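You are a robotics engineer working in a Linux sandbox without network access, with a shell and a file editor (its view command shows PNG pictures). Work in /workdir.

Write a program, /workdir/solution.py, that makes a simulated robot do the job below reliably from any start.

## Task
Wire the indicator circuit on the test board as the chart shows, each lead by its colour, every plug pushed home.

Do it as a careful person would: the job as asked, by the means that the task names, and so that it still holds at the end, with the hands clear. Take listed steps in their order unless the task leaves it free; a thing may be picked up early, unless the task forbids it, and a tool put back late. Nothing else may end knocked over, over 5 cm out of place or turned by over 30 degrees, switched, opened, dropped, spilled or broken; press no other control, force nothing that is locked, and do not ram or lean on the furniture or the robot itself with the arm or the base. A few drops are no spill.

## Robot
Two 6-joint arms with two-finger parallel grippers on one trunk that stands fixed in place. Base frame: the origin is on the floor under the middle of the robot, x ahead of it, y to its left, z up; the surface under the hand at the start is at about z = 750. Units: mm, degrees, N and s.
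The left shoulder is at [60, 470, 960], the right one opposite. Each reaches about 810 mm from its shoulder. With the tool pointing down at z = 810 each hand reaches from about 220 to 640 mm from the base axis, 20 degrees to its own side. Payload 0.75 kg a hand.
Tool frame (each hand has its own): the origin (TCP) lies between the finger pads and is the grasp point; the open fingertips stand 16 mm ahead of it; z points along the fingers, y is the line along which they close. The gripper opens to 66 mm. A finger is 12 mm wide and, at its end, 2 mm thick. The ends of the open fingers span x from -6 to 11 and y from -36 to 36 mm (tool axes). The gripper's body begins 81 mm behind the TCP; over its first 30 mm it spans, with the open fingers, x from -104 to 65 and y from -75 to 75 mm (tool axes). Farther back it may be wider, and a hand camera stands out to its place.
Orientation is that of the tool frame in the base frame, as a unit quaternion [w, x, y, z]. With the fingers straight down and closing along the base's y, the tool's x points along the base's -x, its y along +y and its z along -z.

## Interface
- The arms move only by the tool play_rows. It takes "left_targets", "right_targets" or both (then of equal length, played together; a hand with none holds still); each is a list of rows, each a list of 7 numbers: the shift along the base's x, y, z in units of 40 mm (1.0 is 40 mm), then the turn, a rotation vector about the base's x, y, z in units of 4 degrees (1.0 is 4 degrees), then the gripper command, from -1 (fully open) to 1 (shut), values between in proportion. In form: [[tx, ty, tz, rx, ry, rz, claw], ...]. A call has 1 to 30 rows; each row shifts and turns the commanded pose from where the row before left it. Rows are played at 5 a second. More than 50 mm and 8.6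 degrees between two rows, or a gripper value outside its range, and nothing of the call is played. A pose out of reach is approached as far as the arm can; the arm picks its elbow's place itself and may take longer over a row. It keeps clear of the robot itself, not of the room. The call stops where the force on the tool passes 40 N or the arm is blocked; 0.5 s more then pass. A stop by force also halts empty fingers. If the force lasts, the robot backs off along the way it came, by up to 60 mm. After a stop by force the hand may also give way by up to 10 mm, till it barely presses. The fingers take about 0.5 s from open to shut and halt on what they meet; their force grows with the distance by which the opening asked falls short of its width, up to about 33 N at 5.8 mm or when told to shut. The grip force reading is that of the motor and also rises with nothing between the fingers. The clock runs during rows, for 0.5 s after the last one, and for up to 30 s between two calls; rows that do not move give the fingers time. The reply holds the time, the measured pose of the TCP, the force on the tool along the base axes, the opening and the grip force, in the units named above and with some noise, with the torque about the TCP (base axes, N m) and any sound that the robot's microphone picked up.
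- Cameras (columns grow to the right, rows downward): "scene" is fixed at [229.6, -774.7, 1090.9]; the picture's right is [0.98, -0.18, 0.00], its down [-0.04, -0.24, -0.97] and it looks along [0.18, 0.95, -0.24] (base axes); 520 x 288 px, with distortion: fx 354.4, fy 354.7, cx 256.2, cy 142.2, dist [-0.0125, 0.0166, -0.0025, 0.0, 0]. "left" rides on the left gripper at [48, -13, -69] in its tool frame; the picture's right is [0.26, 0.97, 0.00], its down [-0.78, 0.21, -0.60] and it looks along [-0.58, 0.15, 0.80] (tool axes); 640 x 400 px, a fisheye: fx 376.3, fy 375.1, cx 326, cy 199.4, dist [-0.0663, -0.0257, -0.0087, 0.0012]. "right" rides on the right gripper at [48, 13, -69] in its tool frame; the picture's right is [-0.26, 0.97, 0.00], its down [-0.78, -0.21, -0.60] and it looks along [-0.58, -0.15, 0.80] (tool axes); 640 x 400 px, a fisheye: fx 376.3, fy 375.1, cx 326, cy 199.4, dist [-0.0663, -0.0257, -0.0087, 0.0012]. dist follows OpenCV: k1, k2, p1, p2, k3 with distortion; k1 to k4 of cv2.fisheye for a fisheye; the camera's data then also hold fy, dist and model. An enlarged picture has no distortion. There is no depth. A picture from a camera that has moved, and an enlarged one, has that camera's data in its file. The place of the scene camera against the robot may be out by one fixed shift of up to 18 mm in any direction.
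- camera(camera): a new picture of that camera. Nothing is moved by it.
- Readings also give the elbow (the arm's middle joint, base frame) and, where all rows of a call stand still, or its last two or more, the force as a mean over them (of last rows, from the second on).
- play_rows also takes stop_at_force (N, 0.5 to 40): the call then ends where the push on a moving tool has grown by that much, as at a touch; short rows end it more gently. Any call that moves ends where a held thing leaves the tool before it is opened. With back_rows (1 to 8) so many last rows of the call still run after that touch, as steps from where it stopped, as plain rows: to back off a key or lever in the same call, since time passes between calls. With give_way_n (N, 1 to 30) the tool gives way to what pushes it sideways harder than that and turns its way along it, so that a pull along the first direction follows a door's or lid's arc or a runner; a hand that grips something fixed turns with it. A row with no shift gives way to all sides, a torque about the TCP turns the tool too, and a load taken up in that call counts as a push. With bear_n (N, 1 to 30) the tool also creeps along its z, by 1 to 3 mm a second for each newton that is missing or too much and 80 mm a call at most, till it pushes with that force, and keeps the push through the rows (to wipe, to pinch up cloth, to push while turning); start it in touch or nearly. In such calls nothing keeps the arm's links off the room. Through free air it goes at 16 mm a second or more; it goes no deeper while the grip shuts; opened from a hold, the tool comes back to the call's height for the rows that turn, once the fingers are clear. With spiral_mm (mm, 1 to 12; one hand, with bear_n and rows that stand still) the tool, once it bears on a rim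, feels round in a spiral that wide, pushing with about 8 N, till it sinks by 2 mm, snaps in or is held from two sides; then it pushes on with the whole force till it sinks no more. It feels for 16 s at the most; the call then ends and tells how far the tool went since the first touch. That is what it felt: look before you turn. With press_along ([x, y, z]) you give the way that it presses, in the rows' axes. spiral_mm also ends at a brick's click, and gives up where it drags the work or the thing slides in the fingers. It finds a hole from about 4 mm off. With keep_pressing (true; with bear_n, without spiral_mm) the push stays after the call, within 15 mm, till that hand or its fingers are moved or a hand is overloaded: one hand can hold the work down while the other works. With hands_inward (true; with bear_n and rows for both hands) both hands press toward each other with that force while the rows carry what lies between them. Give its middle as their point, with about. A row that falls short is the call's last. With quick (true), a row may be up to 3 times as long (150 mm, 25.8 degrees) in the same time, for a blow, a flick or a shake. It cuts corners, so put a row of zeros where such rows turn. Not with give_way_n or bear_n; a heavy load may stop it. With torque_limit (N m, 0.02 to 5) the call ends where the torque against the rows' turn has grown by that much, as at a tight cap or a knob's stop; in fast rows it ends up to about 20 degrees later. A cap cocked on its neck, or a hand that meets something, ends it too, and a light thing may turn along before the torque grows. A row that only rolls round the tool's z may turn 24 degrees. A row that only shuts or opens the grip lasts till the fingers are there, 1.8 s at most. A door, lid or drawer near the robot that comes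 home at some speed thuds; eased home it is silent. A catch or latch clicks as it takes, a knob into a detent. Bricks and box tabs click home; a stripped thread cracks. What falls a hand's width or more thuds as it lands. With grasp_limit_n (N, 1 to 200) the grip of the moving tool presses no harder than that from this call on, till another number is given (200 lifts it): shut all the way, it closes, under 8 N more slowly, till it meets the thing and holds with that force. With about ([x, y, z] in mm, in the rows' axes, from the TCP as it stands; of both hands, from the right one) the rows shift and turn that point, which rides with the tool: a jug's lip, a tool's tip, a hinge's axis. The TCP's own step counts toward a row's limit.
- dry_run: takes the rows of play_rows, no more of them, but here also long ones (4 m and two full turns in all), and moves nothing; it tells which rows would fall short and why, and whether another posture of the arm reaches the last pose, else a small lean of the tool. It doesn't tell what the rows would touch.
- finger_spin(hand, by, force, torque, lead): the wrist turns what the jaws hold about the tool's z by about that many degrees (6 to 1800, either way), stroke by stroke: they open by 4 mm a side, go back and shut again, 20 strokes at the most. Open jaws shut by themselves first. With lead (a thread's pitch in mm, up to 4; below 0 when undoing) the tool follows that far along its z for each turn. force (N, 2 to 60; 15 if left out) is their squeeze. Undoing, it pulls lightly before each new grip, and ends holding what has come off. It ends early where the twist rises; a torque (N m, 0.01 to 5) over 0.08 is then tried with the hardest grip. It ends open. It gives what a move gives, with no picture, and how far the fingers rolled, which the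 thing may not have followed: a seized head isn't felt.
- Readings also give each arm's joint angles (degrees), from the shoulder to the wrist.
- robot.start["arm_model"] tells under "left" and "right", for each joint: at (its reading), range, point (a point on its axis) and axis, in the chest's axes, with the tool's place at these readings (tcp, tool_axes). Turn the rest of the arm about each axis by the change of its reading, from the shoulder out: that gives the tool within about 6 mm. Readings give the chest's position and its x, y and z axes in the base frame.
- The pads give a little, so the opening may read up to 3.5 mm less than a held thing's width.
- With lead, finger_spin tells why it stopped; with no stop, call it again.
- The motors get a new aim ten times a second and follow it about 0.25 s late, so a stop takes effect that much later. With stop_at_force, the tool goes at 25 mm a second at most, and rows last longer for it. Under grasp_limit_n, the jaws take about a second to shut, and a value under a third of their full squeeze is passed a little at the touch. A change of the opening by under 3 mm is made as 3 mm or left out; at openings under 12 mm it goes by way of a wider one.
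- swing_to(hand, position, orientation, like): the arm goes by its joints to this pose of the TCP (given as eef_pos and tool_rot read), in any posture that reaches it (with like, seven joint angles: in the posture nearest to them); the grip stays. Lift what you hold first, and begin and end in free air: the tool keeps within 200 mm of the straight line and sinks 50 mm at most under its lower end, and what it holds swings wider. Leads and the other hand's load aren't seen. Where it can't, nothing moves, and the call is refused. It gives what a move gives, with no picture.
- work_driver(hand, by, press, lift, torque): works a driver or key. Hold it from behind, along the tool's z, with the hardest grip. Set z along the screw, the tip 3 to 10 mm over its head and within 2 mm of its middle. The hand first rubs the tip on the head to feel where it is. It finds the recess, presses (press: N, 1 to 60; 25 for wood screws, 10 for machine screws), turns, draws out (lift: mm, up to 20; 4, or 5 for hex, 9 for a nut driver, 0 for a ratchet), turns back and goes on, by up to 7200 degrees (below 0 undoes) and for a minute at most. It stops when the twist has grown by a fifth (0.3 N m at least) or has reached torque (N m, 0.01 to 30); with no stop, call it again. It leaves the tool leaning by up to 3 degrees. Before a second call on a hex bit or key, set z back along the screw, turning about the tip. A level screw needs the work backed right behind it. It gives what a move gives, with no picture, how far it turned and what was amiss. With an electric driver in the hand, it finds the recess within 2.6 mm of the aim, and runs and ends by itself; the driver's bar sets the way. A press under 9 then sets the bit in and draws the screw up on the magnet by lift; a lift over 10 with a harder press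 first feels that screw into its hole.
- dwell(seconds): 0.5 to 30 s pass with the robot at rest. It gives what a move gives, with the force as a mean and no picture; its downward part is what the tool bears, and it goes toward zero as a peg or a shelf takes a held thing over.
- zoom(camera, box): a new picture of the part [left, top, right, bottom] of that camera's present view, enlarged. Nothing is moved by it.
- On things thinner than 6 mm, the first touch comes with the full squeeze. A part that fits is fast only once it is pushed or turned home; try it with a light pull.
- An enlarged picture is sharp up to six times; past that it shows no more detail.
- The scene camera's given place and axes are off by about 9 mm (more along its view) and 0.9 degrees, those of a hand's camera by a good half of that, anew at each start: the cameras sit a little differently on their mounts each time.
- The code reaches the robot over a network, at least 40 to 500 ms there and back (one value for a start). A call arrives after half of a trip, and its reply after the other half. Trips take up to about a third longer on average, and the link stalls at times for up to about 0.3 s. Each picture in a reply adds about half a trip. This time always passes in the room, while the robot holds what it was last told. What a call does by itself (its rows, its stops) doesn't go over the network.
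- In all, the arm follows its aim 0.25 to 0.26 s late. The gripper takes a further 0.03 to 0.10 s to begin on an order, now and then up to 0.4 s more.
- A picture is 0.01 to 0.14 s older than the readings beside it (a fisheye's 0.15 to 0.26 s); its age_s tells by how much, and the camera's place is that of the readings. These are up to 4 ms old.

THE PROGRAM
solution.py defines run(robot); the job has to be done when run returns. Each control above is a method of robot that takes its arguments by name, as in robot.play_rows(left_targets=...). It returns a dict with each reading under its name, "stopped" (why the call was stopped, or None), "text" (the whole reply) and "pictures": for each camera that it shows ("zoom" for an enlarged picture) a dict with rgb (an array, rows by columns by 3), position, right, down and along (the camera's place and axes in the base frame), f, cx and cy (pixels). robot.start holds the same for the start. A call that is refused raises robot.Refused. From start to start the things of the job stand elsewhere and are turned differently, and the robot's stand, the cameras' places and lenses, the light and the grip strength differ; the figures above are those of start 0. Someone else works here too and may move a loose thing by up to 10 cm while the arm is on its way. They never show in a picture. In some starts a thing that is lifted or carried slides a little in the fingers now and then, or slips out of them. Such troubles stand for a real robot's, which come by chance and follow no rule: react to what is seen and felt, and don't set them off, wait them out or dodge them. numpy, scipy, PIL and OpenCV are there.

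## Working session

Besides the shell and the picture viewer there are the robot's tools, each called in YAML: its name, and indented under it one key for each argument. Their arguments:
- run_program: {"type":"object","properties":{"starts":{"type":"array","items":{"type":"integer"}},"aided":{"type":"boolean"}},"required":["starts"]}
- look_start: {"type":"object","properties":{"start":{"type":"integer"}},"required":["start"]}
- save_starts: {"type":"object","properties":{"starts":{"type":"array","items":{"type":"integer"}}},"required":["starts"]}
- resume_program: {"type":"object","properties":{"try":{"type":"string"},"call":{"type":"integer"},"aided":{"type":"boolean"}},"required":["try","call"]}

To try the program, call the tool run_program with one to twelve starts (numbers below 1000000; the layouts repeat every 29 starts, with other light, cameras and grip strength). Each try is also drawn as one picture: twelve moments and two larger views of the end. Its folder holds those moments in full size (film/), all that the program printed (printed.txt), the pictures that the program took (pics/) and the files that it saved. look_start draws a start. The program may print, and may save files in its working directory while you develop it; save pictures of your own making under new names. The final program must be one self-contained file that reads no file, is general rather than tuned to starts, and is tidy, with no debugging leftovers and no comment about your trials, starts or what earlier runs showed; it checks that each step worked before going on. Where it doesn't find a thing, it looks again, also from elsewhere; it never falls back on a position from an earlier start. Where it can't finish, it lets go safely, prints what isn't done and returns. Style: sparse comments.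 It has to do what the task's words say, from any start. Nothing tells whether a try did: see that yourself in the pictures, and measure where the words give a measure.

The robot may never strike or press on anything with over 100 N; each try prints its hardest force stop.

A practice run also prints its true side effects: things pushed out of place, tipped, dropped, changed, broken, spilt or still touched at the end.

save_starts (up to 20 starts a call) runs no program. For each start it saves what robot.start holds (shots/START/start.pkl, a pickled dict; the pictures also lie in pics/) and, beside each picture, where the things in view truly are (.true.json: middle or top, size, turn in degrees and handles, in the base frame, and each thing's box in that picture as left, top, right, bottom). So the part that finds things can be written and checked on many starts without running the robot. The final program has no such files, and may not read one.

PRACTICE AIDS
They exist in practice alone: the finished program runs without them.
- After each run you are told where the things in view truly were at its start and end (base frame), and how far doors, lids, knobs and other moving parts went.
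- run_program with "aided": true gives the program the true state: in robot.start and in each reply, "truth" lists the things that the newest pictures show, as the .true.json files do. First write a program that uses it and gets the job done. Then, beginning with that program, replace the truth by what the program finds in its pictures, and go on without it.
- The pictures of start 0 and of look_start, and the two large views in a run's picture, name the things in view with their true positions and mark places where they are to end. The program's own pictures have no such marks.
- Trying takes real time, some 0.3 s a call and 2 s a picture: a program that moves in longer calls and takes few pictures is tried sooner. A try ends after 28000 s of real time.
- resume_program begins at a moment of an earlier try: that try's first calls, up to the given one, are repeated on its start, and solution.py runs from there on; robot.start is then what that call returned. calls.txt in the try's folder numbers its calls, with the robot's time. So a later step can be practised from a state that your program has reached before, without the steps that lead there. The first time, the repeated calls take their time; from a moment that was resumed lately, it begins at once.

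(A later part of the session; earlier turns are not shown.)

View /workdir/view/a.png

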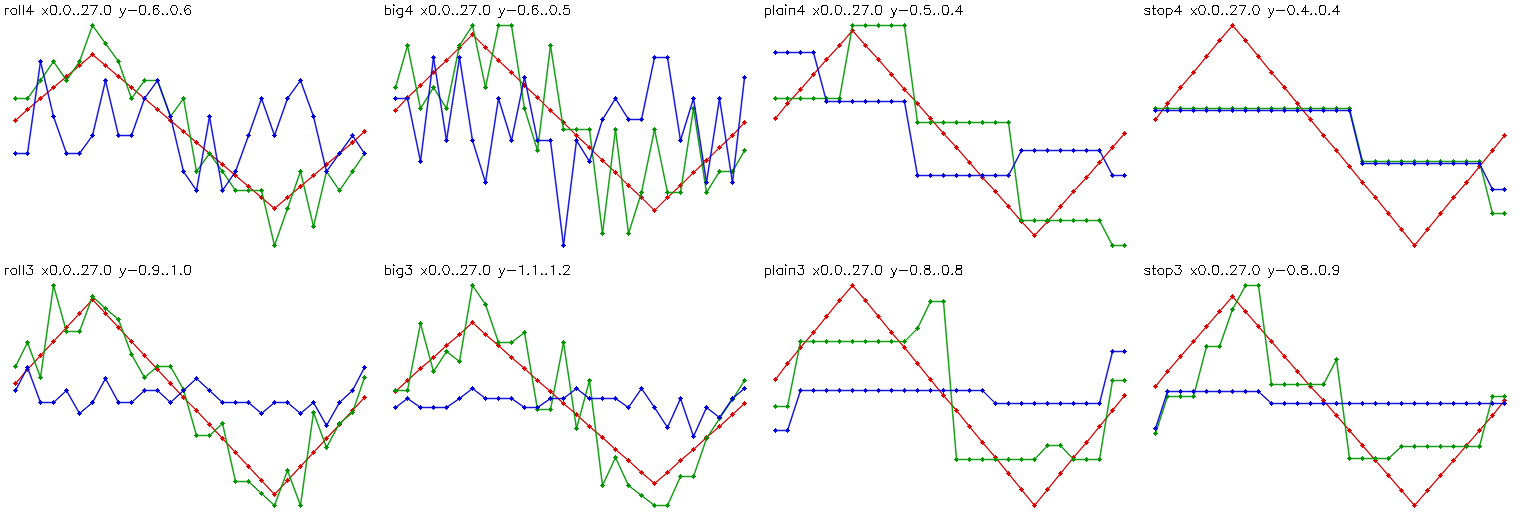

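```bash
cd /workdir && ls && wc -l src/*.py
```

```text
dev
pics
runs
shots
solution.py
src
src_v0
src_v1
start0
view
  140 src/a_geom.py
   99 src/b_fit.py
  153 src/c_board.py
  193 src/d_plug.py
   45 src/e_kin.py
  283 src/f_rig.py
  221 src/g_sight.py
  278 src/h_hand.py
  253 src/i_job.py
 1665 total
```

```bash
cd /workdir && cat src/a_geom.py src/e_kin.py src/f_rig.py
```

```text
import numpy as np
import cv2
from scipy.spatial.transform import Rotation

UP = np.array([0.0, 0.0, 1.0])
TABLE = 750.0


# ---------------------------------------------------------------- geometry

def unit(v):
    v = np.asarray(v, float)
    return v / np.maximum(np.linalg.norm(v, axis=-1, keepdims=True), 1e-12)


def turn(vector):
    return Rotation.from_rotvec(vector, degrees=True).as_matrix()


def turn_of(R):
    return Rotation.from_matrix(R).as_rotvec(degrees=True)


def rot_z(angle):
    c, s = np.cos(np.radians(angle)), np.sin(np.radians(angle))
    return np.array([[c, -s, 0], [s, c, 0], [0, 0, 1.0]])


def rot_y(angle):
    c, s = np.cos(np.radians(angle)), np.sin(np.radians(angle))
    return np.array([[c, 0, s], [0, 1.0, 0], [-s, 0, c]])


def frame(R=None, p=None):
    T = np.eye(4)
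    if R is not None:
        T[:3, :3] = R
    if p is not None:
        T[:3, 3] = p
    return T


def inverse(T):
    return frame(T[:3, :3].T, -T[:3, :3].T @ T[:3, 3])


def apply(T, points):
    return np.asarray(points, float) @ T[:3, :3].T + T[:3, 3]


def shifted(T, by):
    return frame(T[:3, :3], T[:3, 3] + by)


def heading(v):
    return float(np.degrees(np.arctan2(v[1], v[0])))


def angle_between(a, b):
    return float(np.degrees(np.arccos(np.clip(unit(a) @ unit(b), -1, 1))))


def wrap(angle):
    return (angle + 180.0) % 360.0 - 180.0


def aligning(a, b):
    """The least rotation that takes direction a to direction b."""
    return turn(unit(np.cross(a, b)) * angle_between(a, b))


def attitude(azimuth, lean, roll=0.0):
    """Tool orientation leaning from straight down toward an azimuth; roll 0 has the camera underneath."""
    return rot_z(azimuth) @ rot_y(180.0 - lean) @ rot_z(roll)


# ---------------------------------------------------------------- pictures

class View:
    """A picture with its lens, the camera's frame and a mask of what the fingers hide."""

    def __init__(self, picture):
        self.rgb = np.asarray(picture["rgb"])
        u, _, vt = np.linalg.svd(np.array([picture["right"], picture["down"], picture["along"]], float).T)
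        self.pose = frame(u @ vt, picture["position"])
        self.focal = np.array([picture["f"], picture.get("fy", picture["f"])], float)
        self.centre = np.array([picture["cx"], picture["cy"]], float)
        self.model = picture.get("model")
        self.dist = np.array(picture.get("dist", np.zeros(5)), float)
        self.size = np.array(self.rgb.shape[1::-1])
        self.scale = self.focal[0] / 376
        self.hidden = np.zeros(self.rgb.shape[:2], np.float32)

    def project(self, points):
        x, y, z = np.moveaxis(np.asarray(points, float), -1, 0)
        k = self.dist
        if self.model == "fisheye":
            r = np.maximum(np.hypot(x, y), 1e-9)
            t = np.arctan2(r, z)
            s = np.minimum(t, 1.15) ** 2
            gain = t * (1 + s * (k[0] + s * (k[1] + s * (k[2] + s * k[3])))) / r
            u, v = x * gain, y * gain
        else:
            u, v = x / np.maximum(z, 1e-3), y / np.maximum(z, 1e-3)
            if self.model is not None:
                s = np.minimum(u * u + v * v, 2.0)
                gain = 1 + s * (k[0] + s * (k[1] + s * k[4]))
                u, v = (u * gain + 2 * k[2] * u * v + k[3] * (s + 2 * u * u),
                        v * gain + k[2] * (s + 2 * v * v) + 2 * k[3] * u * v)
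        return np.stack([u, v], -1) * self.focal + self.centre

    def rays(self, pixels):
        d = (np.asarray(pixels, float) - self.centre) / self.focal
        if self.model != "fisheye":
            return unit(np.concatenate([d, np.ones_like(d[..., :1])], -1))
        bent = np.maximum(np.linalg.norm(d, axis=-1, keepdims=True), 1e-9)
        t, k = bent, self.dist
        for _ in range(12):
            s = np.minimum(t, 1.15) ** 2
            t = bent / (1 + s * (k[0] + s * (k[1] + s * (k[2] + s * k[3]))))
        return np.concatenate([d / bent * np.sin(t), np.cos(t)], -1)

    def inside(self, pixels, margin=2.0):
        return np.all((pixels >= margin) & (pixels <= self.size - 1 - margin), -1)

    def pixels(self, points):
        return self.project(apply(inverse(self.pose), points))

    def shows(self, pixels, margin=2.0):
        return self.inside(pixels, margin) & (sample(self.hidden, pixels) < 0.5)


def sample(image, pixels):
    grid = np.ascontiguousarray(pixels, np.float32).reshape(-1, pixels.shape[-2], 2)
    values = cv2.remap(image, grid, None, cv2.INTER_LINEAR, borderMode=cv2.BORDER_REPLICATE)
    return values.reshape(pixels.shape[:-1] + image.shape[2:])


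def blur(image, sigma):
    return cv2.GaussianBlur(np.asarray(image, np.float32), (0, 0), sigma)
from d_plug import *

# ---------------------------------------------------------------- arm kinematics

UPPER_ARM, FOREARM, HAND, BEND = 305.85, 300.0, 199.7, 11.23
LOWEST = np.array([-175.0, -104.0, 2.0, -175.0, -105.0, -175.0])
HIGHEST = np.array([175.0, 70.0, 178.0, 175.0, 126.0, 175.0])


def shoulder_of(side):
    return np.array([60.0, -470.0 * side, 960.0])


def chain(side, q):
    """Elbow, wrist and tool frame at joint angles q; side is 1 for the right arm, -1 for the left."""
    base = rot_z(side * q[0])
    forearm = base @ rot_y(q[1] + q[2])
    R = forearm @ rot_z(side * q[3]) @ rot_y(q[4]) @ rot_z(side * q[5])
    elbow = shoulder_of(side) + UPPER_ARM * (base @ rot_y(q[1] + BEND))[:, 2]
    wrist = elbow + FOREARM * forearm[:, 2]
    return elbow, wrist, frame(R, wrist + HAND * R[:, 2])


def joints_for(side, T):
    """Joint angles that give tool frame T, elbow up and wrist bent forward; the arm is stretched if T is too far."""
    w = T[:3, 3] - HAND * T[:3, 2] - shoulder_of(side)
    span = np.clip(np.linalg.norm(w), 60.0, UPPER_ARM + FOREARM - 0.01)
    pitch = angle_between(UP, w)
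    upper = np.degrees(np.arccos((UPPER_ARM ** 2 + span ** 2 - FOREARM ** 2) / (2 * UPPER_ARM * span)))
    lower = np.degrees(np.arccos((FOREARM ** 2 + span ** 2 - UPPER_ARM ** 2) / (2 * FOREARM * span)))
    M = (rot_z(heading(w)) @ rot_y(pitch + lower)).T @ T[:3, :3]
    return np.array([side * heading(w), pitch - upper - BEND, upper + lower + BEND, side * heading(M[:, 2]),
                     angle_between(UP, M[:, 2]), side * heading([-M[2, 0], M[2, 1]])])


def jacobian(side, q, point=None):
    """Rows: shift of a point of the hand (the TCP if none is given) and turn, per degree of each joint."""
    elbow, wrist, T = chain(side, q)
    base = rot_z(side * q[0])
    forearm = base @ rot_y(q[1] + q[2])
    axes = np.array([side * UP, base[:, 1], base[:, 1], side * forearm[:, 2],
                     (forearm @ rot_z(side * q[3]))[:, 1], side * T[:3, 2]])
    origins = np.array([shoulder_of(side), shoulder_of(side), elbow, wrist, wrist, wrist])
    point = T[:3, 3] if point is None else point
    return np.hstack([np.radians(np.cross(axes, point - origins)), axes]).T
from e_kin import *

# ---------------------------------------------------------------- room for the hand

# Boxes in the board's frame: base plate, modules, the parts behind them, chart.
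FIXTURES = np.array([[[-42, -227, -45], [110, 227, -28]], [[-29, -216, -45], [29, 216, 0]],
                     [[40, -227, -45], [112, 227, 60]], [[115, -245, -45], [330, 245, 330]]], float)
STANDING_PLUG = np.array([[-7, -7, 0], [7, 7, 48]], float)
# Where the plugged leads arch over the sockets.
ARCHES = np.array([[-30, -210, 0], [40, 210, 110]], float)


def spaced(a, b, count):
    return np.linspace(np.array(a, float), np.array(b, float), count)


def hand_points(width):
    """Points on the hand in the tool frame, and how many of the first ones belong to the fingers."""
    y = width / 2
    fingers = [spaced([x0, y + y0, 16], [x1, y + y1, -14], 6)
               for x0, x1 in ((-1.4, -12.1), (8.6, 14.4)) for y0, y1 in ((0, 0), (2, 16))]
    fingers += [spaced([x0, y + y0, -14], [x1, y + y1, -52], 5)
                for x0, x1 in ((-12.1, -24), (14.4, 26)) for y0, y1 in ((0, 0), (16, 27))]
    body = [spaced([x, 0, -81], [x, 75, -81], 6) for x in (-32, 32)]
    body += [spaced([x, 0, z], [x, 30, z], 3) for x, z in ((66, -72), (66, -105), (-104, -92), (-104, -135), (-70, -90))]
    body += [spaced([x, side, -120], [x, side, -230], 3) for x, side in ((-48, 20), (48, 20), (0, 52))]
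    fingers, body = (np.concatenate(part + [p * [1, -1, 1] for p in part]) for part in (fingers, body))
    return np.concatenate([fingers, body]), len(fingers)


def box_distance(points, boxes):
    gaps = np.maximum(boxes[:, 0] - points[:, None], points[:, None] - boxes[:, 1])
    return (np.linalg.norm(np.maximum(gaps, 0), axis=2) + np.minimum(gaps.max(2), 0)).min(1)


# ---------------------------------------------------------------- the robot

# Per arm the readings are off by six joint offsets and a small shift and turn of the hand.
READING_DOUBT = [2, 2, 2, 3.5, 2.5, 3.5, 1.5, 1.5, 1.5, 0.7, 0.7, 0.7]
# Half the band within which friction holds each joint while its command moves.
SLACK = np.array([0.1, 0.55, 0.42, 0.1, 0.05, 0.15])
FINE = np.array([True, False, False, True, True, True])
# N m for each degree by which a joint trails its command.
STIFFNESS = np.array([1.2, 3.6, 3.9, 0.5, 1.2, 0.4])


class Stopped(Exception):
    """A move ended early: the hand met something or lost its load."""


class Rig:
    """The robot, with a running estimate of the board's place and of both arms' reading errors."""

    def __init__(self, robot):
        self.robot, self.reply = robot, robot.start
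        self.state = np.r_[480.0, 0.0, SOCKET_HEIGHT, np.zeros(25)]
        self.doubt = np.diag(np.square([200, 200, 0.5, 20] + 2 * READING_DOUBT))
        self.seated = {}
        self.arms = [Arm(self, "right", slice(4, 16)), Arm(self, "left", slice(16, 28))]

    def board(self, state=None):
        state = self.state if state is None else state
        return frame(rot_z(state[3]), state[:3])

    def socket(self, index):
        return apply(self.board(), SOCKETS[index])

    def learn(self, arm, q, sighting, gate=40.0):
        """Kalman step on a sighting of the board at joint readings q; False if it is too far from belief."""
        def misfit(state):
            T = inverse(arm.placed(q, state) @ arm.mount) @ self.board(state)
            return np.r_[apply(sighting.frame, sighting.pivot) - apply(T, sighting.pivot),
                         turn_of(sighting.frame[:3, :3] @ T[:3, :3].T)]

        noise = 4 * np.linalg.inv(sighting.information) + np.diag(np.repeat([0.7, 0.6], 3) ** 2)
        state = self.state
        for _ in range(3):
            miss = misfit(state)
            H = np.zeros((6, len(state)))
            for i in np.r_[0:4, arm.errors]:
                H[:, i] = (miss - misfit(state + 0.01 * np.eye(len(state))[i])) / 0.01
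            surprise = miss + H @ (state - self.state)
            weight = np.linalg.inv(H @ self.doubt @ H.T + noise)
            gain = self.doubt @ H.T @ weight
            state = self.state + gain @ surprise
        if surprise @ weight @ surprise > gate:
            return False
        self.state, self.doubt = state, self.doubt - gain @ H @ self.doubt
        self.doubt[arm.errors, arm.errors] += np.diag(np.square(READING_DOUBT)) * 2e-4
        arm.trim = np.eye(4)
        return True

    def clearance(self, poses, width, load=None, boxes=()):
        """Least distance of the hand and its load from the board, and of all but the fingers from the table."""
        points, fingers = hand_points(width)
        if load is not None:
            points = np.concatenate([load.at(np.linspace(TAIL, TIP, 6)), points])
            fingers += 6
        placed = np.array([apply(T, points) for T in poses])
        boxes = np.array([*FIXTURES, *boxes, *(SOCKETS[i] + STANDING_PLUG for i in self.seated)])
        room = box_distance(apply(inverse(self.board()), placed.reshape(-1, 3)), boxes)
        return min(room.min(), placed[:, fingers:, 2].min() - TABLE)


class Arm:
    def __init__(self, rig, name, errors):
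        self.rig, self.name, self.errors = rig, name, errors
        self.side = 1 if name == "right" else -1
        self.command = self.read()
        self.lens = View(rig.reply["pictures"][name])
        self.mount = inverse(self.read()) @ self.lens.pose
        self.grip = -1.0
        self.drift = np.zeros(6)
        self.trim = np.eye(4)
        self.load = None

    def reading(self, name):
        return self.rig.reply[f"{self.name}_{name}"]

    def read(self):
        w, *xyz = self.reading("tool_rot")
        return frame(Rotation.from_quat([*xyz, w]).as_matrix(), self.reading("eef_pos"))

    def joints(self):
        return joints_for(self.side, self.read())

    def width(self):
        return max(float(self.reading("gripper_width")), 0.0)

    def hand_error(self, state):
        e = state[self.errors]
        return frame(turn(e[9:]), e[6:9])

    def placed(self, q, state=None):
        """Where the tool truly is when the joints read q."""
        state = self.rig.state if state is None else state
        return chain(self.side, q + state[self.errors][:6])[2] @ self.hand_error(state)

    def pose(self):
        return self.placed(self.joints()) @ self.trim

    def aim(self, T):
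        """The joint readings at which the tool truly is at T."""
        state = self.rig.state
        return joints_for(self.side, T @ inverse(self.hand_error(state) @ self.trim)) - state[self.errors][:6]

    def margin(self, T):
        """Degrees left before a joint limit, a stretched elbow or a straight wrist."""
        q = self.aim(T)
        return min(np.min(q - LOWEST), np.min(HIGHEST - q), q[2] - 24, q[4] - 8)

    # ---- pictures

    def picture(self, box=None):
        robot = self.rig.robot
        if box is None:
            return View(robot.camera(camera=self.name)["pictures"][self.name])
        return View(robot.zoom(camera=self.name, box=[int(v) for v in box])["pictures"]["zoom"])

    def locate(self, view):
        view.pose = self.pose() @ self.mount
        view.hidden = finger_mask(view, self.mount, self.width())
        return view

    def look(self, box=None):
        return self.locate(self.picture(box))

    # ---- moves

    def play(self, commands, still=1, **options):
        rows = []
        for T in commands:
            shift, spin = T[:3, 3] - self.command[:3, 3], turn_of(T[:3, :3] @ self.command[:3, :3].T)
            count = int(max(np.linalg.norm(shift) / 40, np.linalg.norm(spin) / 8)) + 1
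            rows += [np.r_[shift / 40 / count, spin / 4 / count, self.grip].tolist()] * count
            self.command = T
        rows += [[0.0] * 6 + [self.grip]] * still
        for first in range(0, len(rows), 30):
            self.rig.reply = self.rig.robot.play_rows(**{self.name + "_targets": rows[first:first + 30]}, **options)
            if self.rig.reply["stopped"]:
                self.command, self.drift = self.read(), np.zeros(6)
                raise Stopped(self.rig.reply["stopped"])

    def sag(self):
        """How far the joints trail their commands, apart from friction."""
        return wrap(joints_for(self.side, self.command) - self.joints()) - SLACK * self.drift

    def bear(self, T, sag, forces, point):
        """Holds a pose while a point of the hand pushes with each of the forces in turn."""
        q = self.aim(T)
        lever = jacobian(self.side, q, apply(chain(self.side, q)[2], point))[:3].T * np.degrees(0.001)
        self.drift = np.zeros(6)
        self.play([chain(self.side, q + sag + lever @ force / STIFFNESS)[2] for force in forces])

    def follow(self, path, sag=None):
        """Plays a path of joint readings, leading each joint through its friction band."""
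        last = self.joints()
        sag = self.sag() if sag is None else sag
        commands = []
        for q in path:
            self.drift = np.clip(self.drift + (q - last) / 0.15, -1, 1)
            commands.append(chain(self.side, q + sag + SLACK * self.drift)[2])
            last = q
        self.play(commands)

    def slide(self, goal, sag=None):
        """Straight to a pose."""
        start = self.pose()
        shift, spin = goal[:3, 3] - start[:3, 3], turn_of(goal[:3, :3] @ start[:3, :3].T)
        count = int(max(np.linalg.norm(shift) / 10, np.linalg.norm(spin) / 4)) + 1
        self.follow([self.aim(frame(turn(spin * t) @ start[:3, :3], start[:3, 3] + shift * t))
                     for t in np.linspace(0, 1, count + 1)[1:]], sag)

    def nudge(self, point, move, down=0.0):
        """Shifts a point of the hand by the joints that have little friction, and lowers it by the whole arm."""
        J = jacobian(self.side, self.joints(), apply(self.read(), point))
        change = np.linalg.solve(J, [0, 0, -down, 0, 0, 0])
        change[FINE] += np.linalg.lstsq(np.vstack([J[:3, FINE], 0.25 * J[3:, FINE]]), np.r_[move, 0, 0, 0], rcond=None)[0]
        drift = np.clip(self.drift * (FINE | (down > 0)) + change / PAR['ramp'], -1, 1)
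        command = joints_for(self.side, self.command) + change + SLACK * (drift - self.drift)
        self.drift = drift
        self.play([chain(self.side, command)[2]], PAR['still'])

    def steer(self, point, target, within=0.3):
        """Brings a point of the hand to a place a few mm away."""
        for _ in range(8):
            miss = target - apply(self.pose(), point)
            TRACE.append(miss)  #D
            if np.linalg.norm(miss) < within:
                break
            self.nudge(point, PAR['gain'] * miss * min(1.0, 5.0 / np.linalg.norm(miss)))

    def route(self, goal):
        """Joint readings along the lowest way to a pose that keeps clear of the board and the table."""
        start = self.pose()
        a, b = self.aim(start), self.aim(goal)
        count = int(max(np.abs(a - b).max() / 3.5, np.linalg.norm(goal[:3, 3] - start[:3, 3]) / 15)) + 4
        t = np.linspace(0, 1, count + 1)[1:]
        t = 0.5 * t + 0.25 * (1 - np.cos(np.pi * t))
        swept = [self.placed(a + s * (b - a)) @ self.trim for s in t]
        line = start[:3, 3] + np.outer(t, goal[:3, 3] - start[:3, 3])
        bump = np.clip(np.minimum(t, 1 - t) / 0.3, 0, 1)
        wanted = min(22.0, self.room([start]) - 2, self.room([goal]) - 2)
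        lowest = min(start[2, 3], goal[2, 3]) - 3
        best = None
        for rise in (0, 20, 45, 80, 130):
            for straight in (1.0, 0.5, 0.0):
                poses = [shifted(T, straight * (p - T[:3, 3]) + rise * k * UP) for T, p, k in zip(swept, line, bump)]
                path = np.array([self.aim(T) for T in poses])
                smooth = np.abs(np.diff(np.vstack([a, path]), axis=0)).max() < 14
                fault = (max(wanted - self.room(poses), 0) + max(lowest - min(T[2, 3] for T in poses), 0)
                         + 5 * max(min(self.margin(start), 0) - 3 - min(map(self.margin, poses)), 0) + 100 * (not smooth))
                if fault == 0:
                    return path
                if best is None or fault < best[0]:
                    best = fault, path
        return best[1]

    def room(self, poses):
        return self.rig.clearance(poses, self.width(), self.load, [ARCHES] if self.rig.seated else [])

    def travel(self, goal):
        self.trim = np.eye(4)
        self.follow(self.route(goal))

    def open_to(self, width):
        grip = float(np.clip(1 - width / 33.0, -1, 1))
        if grip != self.grip:
            self.grip, self.load = grip, None
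            self.play([], 3)

    def shut(self):
        self.grip = 1.0
        self.play([], 4)

    def rest(self):
        return frame(attitude(0, 0), [260, -330 * self.side, 1050])

    def park(self):
        self.travel(self.rest())

    def parked(self):
        return np.linalg.norm(self.pose()[:3, 3] - self.rest()[:3, 3]) < 50
```

```bash
cd /workdir && cat src/g_sight.py src/h_hand.py
```

```text
from f_rig import *

# ---------------------------------------------------------------- looking round

# Chart: the terminals' dots in the board's frame.
DOTS = SOCKETS * [1, 100 / 112, 1] + [182.5, 0, 156]
# A direction in the camera's frame that the fingers leave free.
CLEAR_GAZE = unit([0.0, -0.3, 1.0])
WIDE, NARROW = 66.0, 23.0
# A plug whose barrel is this near to its socket is home; short of the last tight stretch it stands 4 mm proud.
HOME = 1.6


class Unfinished(Exception):
    """A step failed in a way that calls for another look or another way."""


def search_board(views, guess, reach, yaws, heights, taken=(), count=4):
    fits = [Sighting(views, T, [10, 3], [8, 5, 3, 2, 1.5], taken)
            for T in board_candidates(views[0], guess, reach, yaws, heights, count)]
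    return max(fits, key=lambda sighting: sighting.merit, default=None)


def sight_board(arm, views, spread=(4, 1.5)):
    """Fits the board near where it is believed to be and learns from it; None if it doesn't show well."""
    rig = arm.rig
    sighting = Sighting(views, rig.board(), spread, [7, 5, 3, 2, 1.5, 1.2], list(rig.seated))
    if sighting.matched < 0.7 * sighting.expected:
        other = search_board(views, rig.board(), (22, 22), (-4, 0, 4), (-12, -6, 0, 6, 12), list(rig.seated), 2)
        if other is not None and other.merit > sighting.merit:
            sighting = other
    if not (sighting.sound and rig.learn(arm, arm.joints(), sighting)):
        return None
    for view in views:
        arm.locate(view)
    return sighting


def gazing(arm, target, distance, R, gaze=CLEAR_GAZE):
    """The tool frame of orientation R from which the camera has a target along a gaze of its own."""
    return frame(R, target - R @ apply(arm.mount, gaze * distance))


def feasible(arm, poses, width=WIDE, margin=3.0, room=20.0):
    return min(map(arm.margin, poses)) > margin and arm.rig.clearance(poses, width) > room


def view_board(arm, guess, turned=0.0):
    """Takes the hand to where its camera has the row of modules in view."""
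    for aside in np.arange(70, 260, 30):
        target = apply(guess, [0, -aside * arm.side, 0])
        T = gazing(arm, target, 330, attitude(heading(guess[:3, 0]) + turned * arm.side, 4))
        if arm.margin(T) > 3:
            break
    arm.travel(T)
    return arm.picture()


def find_board(rig):
    """Finds the board with each hand's camera, and each camera's place on its hand."""
    firsts = {arm: (View(rig.robot.start["pictures"][arm.name]), arm.width(), arm.pose()) for arm in rig.arms}
    for arm in rig.arms:
        arm.park()
    known = False
    for arm in rig.arms:
        first, width, pose = firsts[arm]
        views = [(first, width), (arm.picture(), arm.width())]
        mount = fit_mount(views, arm.mount)[0]
        first.pose, first.hidden = pose @ mount, finger_mask(first, mount, width)
        if not known:
            rough = search_board([first], rig.board(), (130, 190), range(-15, 16, 3), (-10, 2, 14, 26))
            if rough is not None and rough.sound:
                T = first.pose @ rough.frame
                rig.state[[0, 1, 3]] = T[0, 3], T[1, 3], heading(T[:3, 0])
        for shift, turned in ((0, 0), (-40, 15), (40, -10), (0, 30)):
            view = view_board(arm, shifted(rig.board(), [shift, 0, 0]), turned)
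            views.append((view, arm.width()))
            arm.mount = fit_mount(views, mount)[0]
            reach = (44, 50) if known else (90, 150)
            sighting = search_board([arm.locate(view)], rig.board(), reach, range(-12, 13, 3), (-20, -8, 4, 16, 28), count=5)
            if sighting is not None and sighting.sound and rig.learn(arm, arm.joints(), sighting):
                break
        else:
            raise Unfinished("the test board was not found")
        known = True
        arm.park()


def read_chart(rig):
    """The pair of sockets for each colour, from the coloured dots at the chart's terminals."""
    votes = np.zeros((len(DOTS), len(COLOURS)))
    patch = np.array([[0.3 * z, y, z] for y in np.arange(-12, 12.1) for z in np.arange(-14, 12.1)])
    for turned, lean in ((8, 46), (20, 54), (0, 40)):
        for arm in rig.arms:
            for aside in np.arange(80, 260, 30):
                target = apply(rig.board(), [0, -aside * arm.side, 0])
                T = frame(attitude(turned * arm.side, lean), target + [-75, 0, 125])
                if feasible(arm, [T]):
                    break
            arm.travel(T)
            view = arm.look()
            sight_board(arm, [view])
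            rgb, px = balanced(view), view.pixels(apply(rig.board(), DOTS[:, None] + patch))
            for k, colour in enumerate(COLOURS):
                votes[:, k] += np.sum(sample(colour_mask(rgb, colour), px) * view.shows(px), 1)
            arm.park()
        ranked = np.sort(votes, 1)
        pairs = {colour: np.flatnonzero(votes.argmax(1) == k).tolist() for k, colour in enumerate(COLOURS)}
        if all(len(pair) == 2 for pair in pairs.values()) and np.all(ranked[:, -1] > 2 * ranked[:, -2] + 25):
            return pairs
    raise Unfinished("the chart could not be read")


def overlook(arm, target, azimuths, distance=290.0):
    """A reachable pose from which the camera looks straight down on a place; None if there is none."""
    for azimuth in azimuths:
        T = gazing(arm, target, distance, attitude(azimuth, 22, 180))
        if feasible(arm, [T]):
            return T
    return None


def use(rig, arm):
    """Clears the other arm out of this one's way."""
    for other in rig.arms:
        if other is not arm and not other.parked():
            other.park()


def loose_plugs(rig, view, colour):
    def likely(point):
        x, y, z = apply(inverse(rig.board()), point)
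        return point[2] < TABLE + 110 and not (x > 112 and abs(y) < 250)

    def seated(plug):
        return any(np.linalg.norm(plug.centre - rig.socket(i) - FACE * UP) < 16 for i in rig.seated)

    return [plug for plug in find_plugs(view, colour, likely)
            if TABLE - 25 < plug.centre[2] < TABLE + 110 and not seated(plug)]


def merged(plugs):
    """The surest of each cluster of finds."""
    kept = []
    for plug in sorted(plugs, key=lambda plug: -plug.quality):
        if all(np.linalg.norm((plug.centre - other.centre)[:2]) > 30 for other in kept):
            kept.append(plug)
    return kept


def survey(rig, wanted, hints=()):
    """Looks down on the hinted places, then along the table, till it has so many loose plugs of each colour."""
    def row(x, first, azimuths):
        return [(apply(rig.board(), [x, y, TABLE - SOCKET_HEIGHT]), azimuths) for y in np.arange(first, 401, 100)]

    found = {colour: [] for colour in wanted}
    hinted = [(np.array([min(x, rig.state[0] - 120), y, TABLE]), (90, 60, 120, 30, 0)) for x, y, _ in hints]
    for stops in (hinted + row(-150, -300, (90, 60, 120)), row(-70, -350, (60, 30, 0)), row(-230, -350, (120, 90, 150))):
        for target, azimuths in stops:
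            for arm in sorted(rig.arms, key=lambda arm: (arm.parked(), arm.side * target[1])):
                T = overlook(arm, target, np.multiply(azimuths, arm.side))
                if T is not None and arm.side * target[1] < 200:
                    break
            else:
                continue
            use(rig, arm)
            arm.open_to(WIDE)
            arm.travel(T)
            view = arm.look()
            sight_board(arm, [view])
            found = {colour: merged(plugs + loose_plugs(rig, view, colour)) for colour, plugs in found.items()}
            if all(sum(plug.quality > 0.8 for plug in found[colour]) >= count for colour, count in wanted.items()):
                break
        if all(len(found[colour]) >= count for colour, count in wanted.items()):
            break
    return {colour: found[colour][:count] for colour, count in wanted.items()}


def take_bearings(arm, box):
    """Reckons the hand from a look at the board; gives an enlarged view and whether the board showed."""
    rig = arm.rig
    views = [arm.look(), arm.look(box)]
    sighting = sight_board(arm, views)
    SEEN[0] = sighting  #D
    if sighting is not None:
        arm.trim = inverse(arm.placed(arm.joints())) @ rig.board() @ inverse(arm.mount @ sighting.frame)
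    return arm.locate(views[1]), sighting is not None


def box_round(arm, point, size):
    """The part of the hand camera's view that is so many mm wide round a place."""
    x = apply(inverse(arm.pose() @ arm.mount), point)
    half = float(np.clip(0.5 * size * arm.lens.focal[0] / np.linalg.norm(x), 60, 150))
    middle = np.clip(arm.lens.project(x), half, arm.lens.size - half)
    return [*(middle - half), *(middle + half)]


def standing_gap(view, colour, socket):
    """How far the plug in a socket is from home; None if no plug of that colour shows there."""
    plug = fit_standing(view, colour, socket)
    log('stands', DBG['n'], colour, (plug.at(FACE) - socket).round(1), round(plug.quality, 2), tp(colour, socket))  #D
    return plug.at(FACE)[2] - socket[2] if plug.quality > 0.5 else None


def inspect_socket(rig, index, colour):
    """The gap of the plug in a socket, from as many sides as it takes to see it home; None if it is empty."""
    target, gaps = rig.socket(index) + 12 * UP, []
    for turned, lean in ((10, 40), (-15, 46), (35, 34)):
        for arm in sorted(rig.arms, key=lambda arm: arm.side * target[1]):
            T = gazing(arm, target, 190, attitude(rig.state[3] + turned * arm.side, lean))
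            if feasible(arm, [T]):
                use(rig, arm)
                arm.open_to(WIDE)
                arm.travel(T)
                view, sighted = take_bearings(arm, box_round(arm, target, 110))
                gap = standing_gap(view, colour, rig.socket(index))
                if gap is not None and sighted and gap < HOME:
                    return gap
                gaps += [] if gap is None else [gap]
                break
    return float(np.median(gaps)) if gaps else None
from g_sight import *

# ---------------------------------------------------------------- taking a plug

# The middle of a gripped barrel in the tool frame.
PAD = np.array([2.3, 0.0, 10.9])
CLOSE_UP = [200, 0, 460, 260]


def pitch_of(plug):
    """The slope of a plug that rests on something, pin up positive; 0 for one that lies flat."""
    pitch = 90 - angle_between(plug.axis, UP)
    return pitch if abs(pitch) > 14 else 0.0


def grasp_frame(plug, lean):
    """The tool frame that takes a barrel from above, leaning toward the pin."""
    R = attitude(heading(plug.axis), lean + pitch_of(plug), 180)
    return frame(R, plug.centre - R @ PAD)


def gripped(lean):
    return Plug(PAD, [np.cos(np.radians(lean)), 0.0, np.sin(np.radians(lean))])


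def hovering(T):
    return shifted(T, 25 * UP - 45 * T[:3, 2])


def can_grasp(arm, plug, lean, margin=2.0):
    T = grasp_frame(plug, lean)
    return (feasible(arm, [shifted(T, 3 * UP), shifted(T, 15 * UP), shifted(T, 35 * UP)], NARROW, margin, 1.0)
            and feasible(arm, [hovering(T)], NARROW, 1.0, 8.0))


def find_again(arm, colour, plug):
    seen = min(loose_plugs(arm.rig, arm.look(), colour), key=lambda p: np.linalg.norm(p.centre - plug.centre), default=None)
    if seen is None or np.linalg.norm((seen.centre - plug.centre)[:2]) > 45 or angle_between(seen.axis, plug.axis) > 45:
        raise Unfinished(f"a {colour} plug is no longer where it was")
    log('seen', DBG['n'], seen.centre, seen.axis, round(seen.quality, 2), tp(colour, seen.centre))  #D
    return seen


def look_closely(arm, colour, plug):
    view = arm.look(CLOSE_UP)
    tries = variations(np.arange(-7, 7.1), np.arange(-6, 6.1))
    for first in (True, False):
        seen = fit_near(view, inverse(view.pose), colour, plug, UP, [8, 8, 4, 12, 8], tries)
        log('close', DBG['n'], seen.centre, seen.axis, round(seen.quality, 2))  #D
        if seen.quality > 0.65:
            return seen
        if first:
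            plug = find_again(arm, colour, plug)
    return plug


def touch_down(arm, point, floor):
    """Lowers the hand until it rests on something or a point of it is down at a floor."""
    heights = []
    while len(heights) < 16:
        heights.append(apply(arm.pose(), point)[2])
        if heights[-1] < floor or (len(heights) > 3 and heights[-4] - heights[-1] < 1.3):
            break
        arm.steer(point, np.zeros(2), 2.0)
    log('touch', np.round(np.array(heights) - floor, 1), arm.reading('ft_force'))  #D


def holding(arm):
    return arm.grip > 0.9 and 9.0 < arm.width() < 12.8


def see_load(arm, colour, view=None):
    """Measures how the plug sits in the fingers."""
    for _ in range(2):
        load = fit_held(view or arm.look(CLOSE_UP), arm.mount, colour, arm.load)
        if holding(arm) and load.quality > 0.45:
            arm.load = load
            return
        log('load?', DBG['n'], arm.width(), load.centre, load.axis, round(load.quality, 2))  #D
        view, arm.load = None, load if load.quality > 0.3 else arm.load
    raise Unfinished(f"a {colour} plug is not properly in the fingers")


def take(arm, colour, plug, lean):
    """Grips a loose plug by its barrel and lifts it a little."""
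    use(arm.rig, arm)
    arm.open_to(WIDE)
    arm.travel(hovering(grasp_frame(plug, lean)))
    plug = find_again(arm, colour, plug)
    arm.open_to(NARROW)
    heights = [28, 15]
    for _ in range(6):
        if not can_grasp(arm, plug, lean, 0.0):
            raise Unfinished(f"a {colour} plug has turned out of reach")
        height = heights.pop(0) if heights else 15
        before = plug
        arm.slide(shifted(grasp_frame(plug, lean), height * UP))
        plug = look_closely(arm, colour, plug)
        if heights or np.linalg.norm((plug.centre - before.centre)[:2]) > 5 or angle_between(plug.axis, before.axis) > 9:
            continue
        arm.lower(PAD, plug.centre + 5 * UP, 1.0)
        plug = look_closely(arm, colour, plug)
        if np.linalg.norm((plug.centre - apply(arm.pose(), PAD))[:2]) < 3.5:
            break
    sag = arm.sag()
    touch_down(arm, PAD, plug.centre[2] - 3)
    log('down', apply(arm.pose(), PAD) - plug.centre)  #D
    arm.shut()
    arm.load = gripped(lean)
    arm.slide(shifted(arm.pose(), 35 * UP), sag)
    see_load(arm, colour)
    log('held', DBG['n'], arm.width(), arm.load.centre, round(angle_between(arm.load.axis, UP), 1), round(arm.load.quality, 2))  #D


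def lay_down(arm, place, lean):
    """Lays the held plug flat on the table."""
    R = attitude(heading(place.axis), lean, 180)
    T = frame(R, place.centre - R @ arm.load.centre)
    T = shifted(T, max(place.centre[2] - RADIUS - apply(T, arm.load.at(np.array([TAIL, TIP])))[:, 2].min(), 0) * UP)
    arm.travel(shifted(T, 30 * UP))
    arm.slide(shifted(T, 8 * UP))
    sag = arm.sag()
    touch_down(arm, arm.load.centre, place.centre[2] - 2)
    arm.open_to(NARROW)
    arm.slide(shifted(arm.pose(), 50 * UP), sag)


# ---------------------------------------------------------------- plugging in

def plugging_frame(load, socket, azimuth, height):
    """The tool frame that has the held plug upright, its tip at a height over a socket."""
    R = attitude(azimuth, angle_between(load.axis, UP))
    R = aligning(R @ load.axis, -UP) @ R
    return frame(R, socket + height * UP - R @ load.at(TIP))


def backed(T, distance, rise=0.0):
    return shifted(T, rise * UP - distance * unit(T[:3, 2] * [1, 1, 0]))


def plugging_azimuth(arm, load, index):
    """The handiest way to face a socket with a held plug; None if this arm can't."""
    rig = arm.rig
    for azimuth in sorted(range(-30, 56, 5), key=lambda a: abs(a - 8)):
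        azimuth = azimuth * arm.side + rig.state[3]
        home = plugging_frame(load, rig.socket(index), azimuth, FACE - TIP)
        if feasible(arm, [home, shifted(home, 35 * UP), backed(home, 70, 28)], NARROW, 3.0, 1.0):
            return azimuth
    return None


def check_load(arm, colour):
    """Looks at the board and the held plug together and gives the plug's place."""
    view, sighted = take_bearings(arm, CLOSE_UP)
    see_load(arm, colour, view)
    report(arm, colour, arm.load)  #D
    if abs((arm.load.centre - PAD) @ arm.load.axis) > 9 or not 36 < angle_between(arm.load.axis, UP) < 66:
        raise Unfinished(f"a {colour} plug has slid in the fingers")
    return arm.load.moved(arm.pose())


def check_entered(arm, colour):
    """The place of the held plug once its pin is out of sight."""
    load = fit_held(take_bearings(arm, CLOSE_UP)[0], arm.mount, colour, arm.load, bare=False)
    report(arm, colour, load)  #D
    if not holding(arm):
        raise Unfinished(f"a {colour} plug has slipped from the fingers")
    return load.moved(arm.pose())


def line_up(arm, colour, index, azimuth, offset):
    """Brings the pin's tip just over a socket, the plug upright."""
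    rig = arm.rig
    for height in (13, 8, 8):
        arm.slide(plugging_frame(arm.load, rig.socket(index) + offset, azimuth, height))
        plug = check_load(arm, colour)
        miss = plug.at(TIP) - rig.socket(index) - offset
        if height < 10 and np.linalg.norm(miss[:2]) < 4 and angle_between(plug.axis, -UP) < 3:
            break
    for _ in range(3):
        arm.lower(arm.load.at(TIP), rig.socket(index) + offset + 3 * UP)
        if np.linalg.norm((check_load(arm, colour).at(TIP) - rig.socket(index) - offset)[:2]) < 0.7:
            break


def press_home(arm, colour, index, sag):
    """Pushes down, circling ever wider while the pin binds, till the barrel rests on the socket; gives its gap."""
    rig = arm.rig
    R = upright = plugging_frame(arm.load, np.zeros(3), heading(arm.pose()[:3, 2]), 0)[:3, :3]
    circle = [rot_z(angle)[:, 0] for angle in range(0, 361, 36)]
    aside, stalls, before = np.zeros(3), 0, None
    for _ in range(12):
        plug = check_entered(arm, colour)
        gap = plug.at(FACE)[2] - rig.socket(index)[2]
        stalls = stalls + 1 if before is not None and before - gap < 0.7 else 0
        if stalls and (gap < HOME or gap > 11) or stalls > 5:
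            break
        before = gap
        if gap > 11:
            forces = [-8 * UP] * 3
        else:
            aside = np.clip(0.7 * aside + 3.0 * (rig.socket(index) - plug.centre) * [1, 1, 0], -7, 7)
            push = aside - (14 if gap > 7 else 19) * UP
            forces = [push] * 2 + [push + (3 + 1.5 * stalls) * way for way in circle] + [push]
        off = turn_of(upright @ arm.pose()[:3, :3].T)  #D
        R = turn(np.clip(turn_of(R @ upright.T) + 0.6 * turn_of(upright @ arm.pose()[:3, :3].T), -3, 3)) @ upright
        arm.bear(frame(R, plug.centre - R @ arm.load.centre), sag, forces, arm.load.at(FACE + min(gap, 7)))
        log('   F', np.round(forces[0], 1), stalls, 'off', off.round(1), sound(rig))  #D
    arm.bear(arm.pose(), sag, [-4 * UP, np.zeros(3)], PAD)
    return plug


def draw_out(arm, index, sag):
    """Pulls the held plug straight up out of a socket."""
    for pull in (4, 9, 14, 18, 22, 26):
        if apply(arm.pose(), arm.load.at(TIP))[2] > arm.rig.socket(index)[2] - 6:
            break
        arm.bear(arm.pose(), sag, [pull * UP] * 2, PAD)
    height = apply(arm.pose(), arm.load.at(TIP))[2] - arm.rig.socket(index)[2]
    arm.slide(shifted(arm.pose(), max(14 - height, 0) * UP), sag)


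def plug_in(arm, colour, index):
    """Brings the held plug in from the front, under any leads that arch there, pushes it home and lets go."""
    rig = arm.rig
    azimuth = plugging_azimuth(arm, arm.load, index)
    if azimuth is None:
        raise Unfinished(f"a {colour} plug sits awkwardly in the fingers")
    DBG['i'] = index  #D
    arm.travel(backed(plugging_frame(arm.load, rig.socket(index), azimuth, 16), 65))
    check_load(arm, colour)
    offset = np.zeros(3)
    for _ in range(5):
        line_up(arm, colour, index, azimuth, offset)
        sag = arm.sag()
        touch_down(arm, arm.load.at(TIP), rig.socket(index)[2] - 5)
        plug = press_home(arm, colour, index, sag)
        gap = plug.at(FACE)[2] - rig.socket(index)[2]
        if gap < HOME:
            rig.seated[index] = colour
            arm.open_to(NARROW + 3)
            arm.slide(backed(arm.pose(), 75, 25))
            return
        if gap > 11:
            # The tip rests on the module's top, so its line of sight tells how far off it truly is.
            sight = plug.at(TIP) - (arm.pose() @ arm.mount)[:3, 3]
            offset = np.clip(sight * (plug.at(TIP)[2] - rig.socket(index)[2]) / sight[2], -2, 2) * [1, 1, 0]
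        log('!! again', round(gap, 1), offset)  #D
        draw_out(arm, index, sag)
        check_load(arm, colour)
    raise Unfinished(f"a {colour} plug would not go into its socket")


def unplug(rig, index, gap):
    """Takes a standing plug out of its socket; gives the arm that holds it."""
    colour, load = rig.seated.pop(index), gripped(38)
    DBG['i'] = index  #D
    for arm in sorted(rig.arms, key=lambda arm: arm.side * rig.socket(index)[1]):
        azimuth = plugging_azimuth(arm, load, index)
        if azimuth is not None:
            break
    else:
        raise Unfinished(f"a {colour} plug can't be reached in its socket")
    use(rig, arm)
    arm.open_to(NARROW + 3)
    T = plugging_frame(load, rig.socket(index), azimuth, FACE - TIP + gap + 2)
    arm.travel(backed(T, 70, 20))
    for distance, rise in ((30, 8), (12, 5), (0, 3)):
        take_bearings(arm, CLOSE_UP)
        arm.slide(backed(T, distance, rise))
    arm.lower(PAD, apply(T, PAD), 1.0)
    sag = arm.sag()
    arm.shut()
    arm.load = Plug(rig.socket(index) + (FACE + gap) * UP, -UP).moved(inverse(arm.pose()))
    draw_out(arm, index, sag)
    check_load(arm, colour)
    arm.slide(backed(arm.pose(), 65, 5))
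    return arm
```

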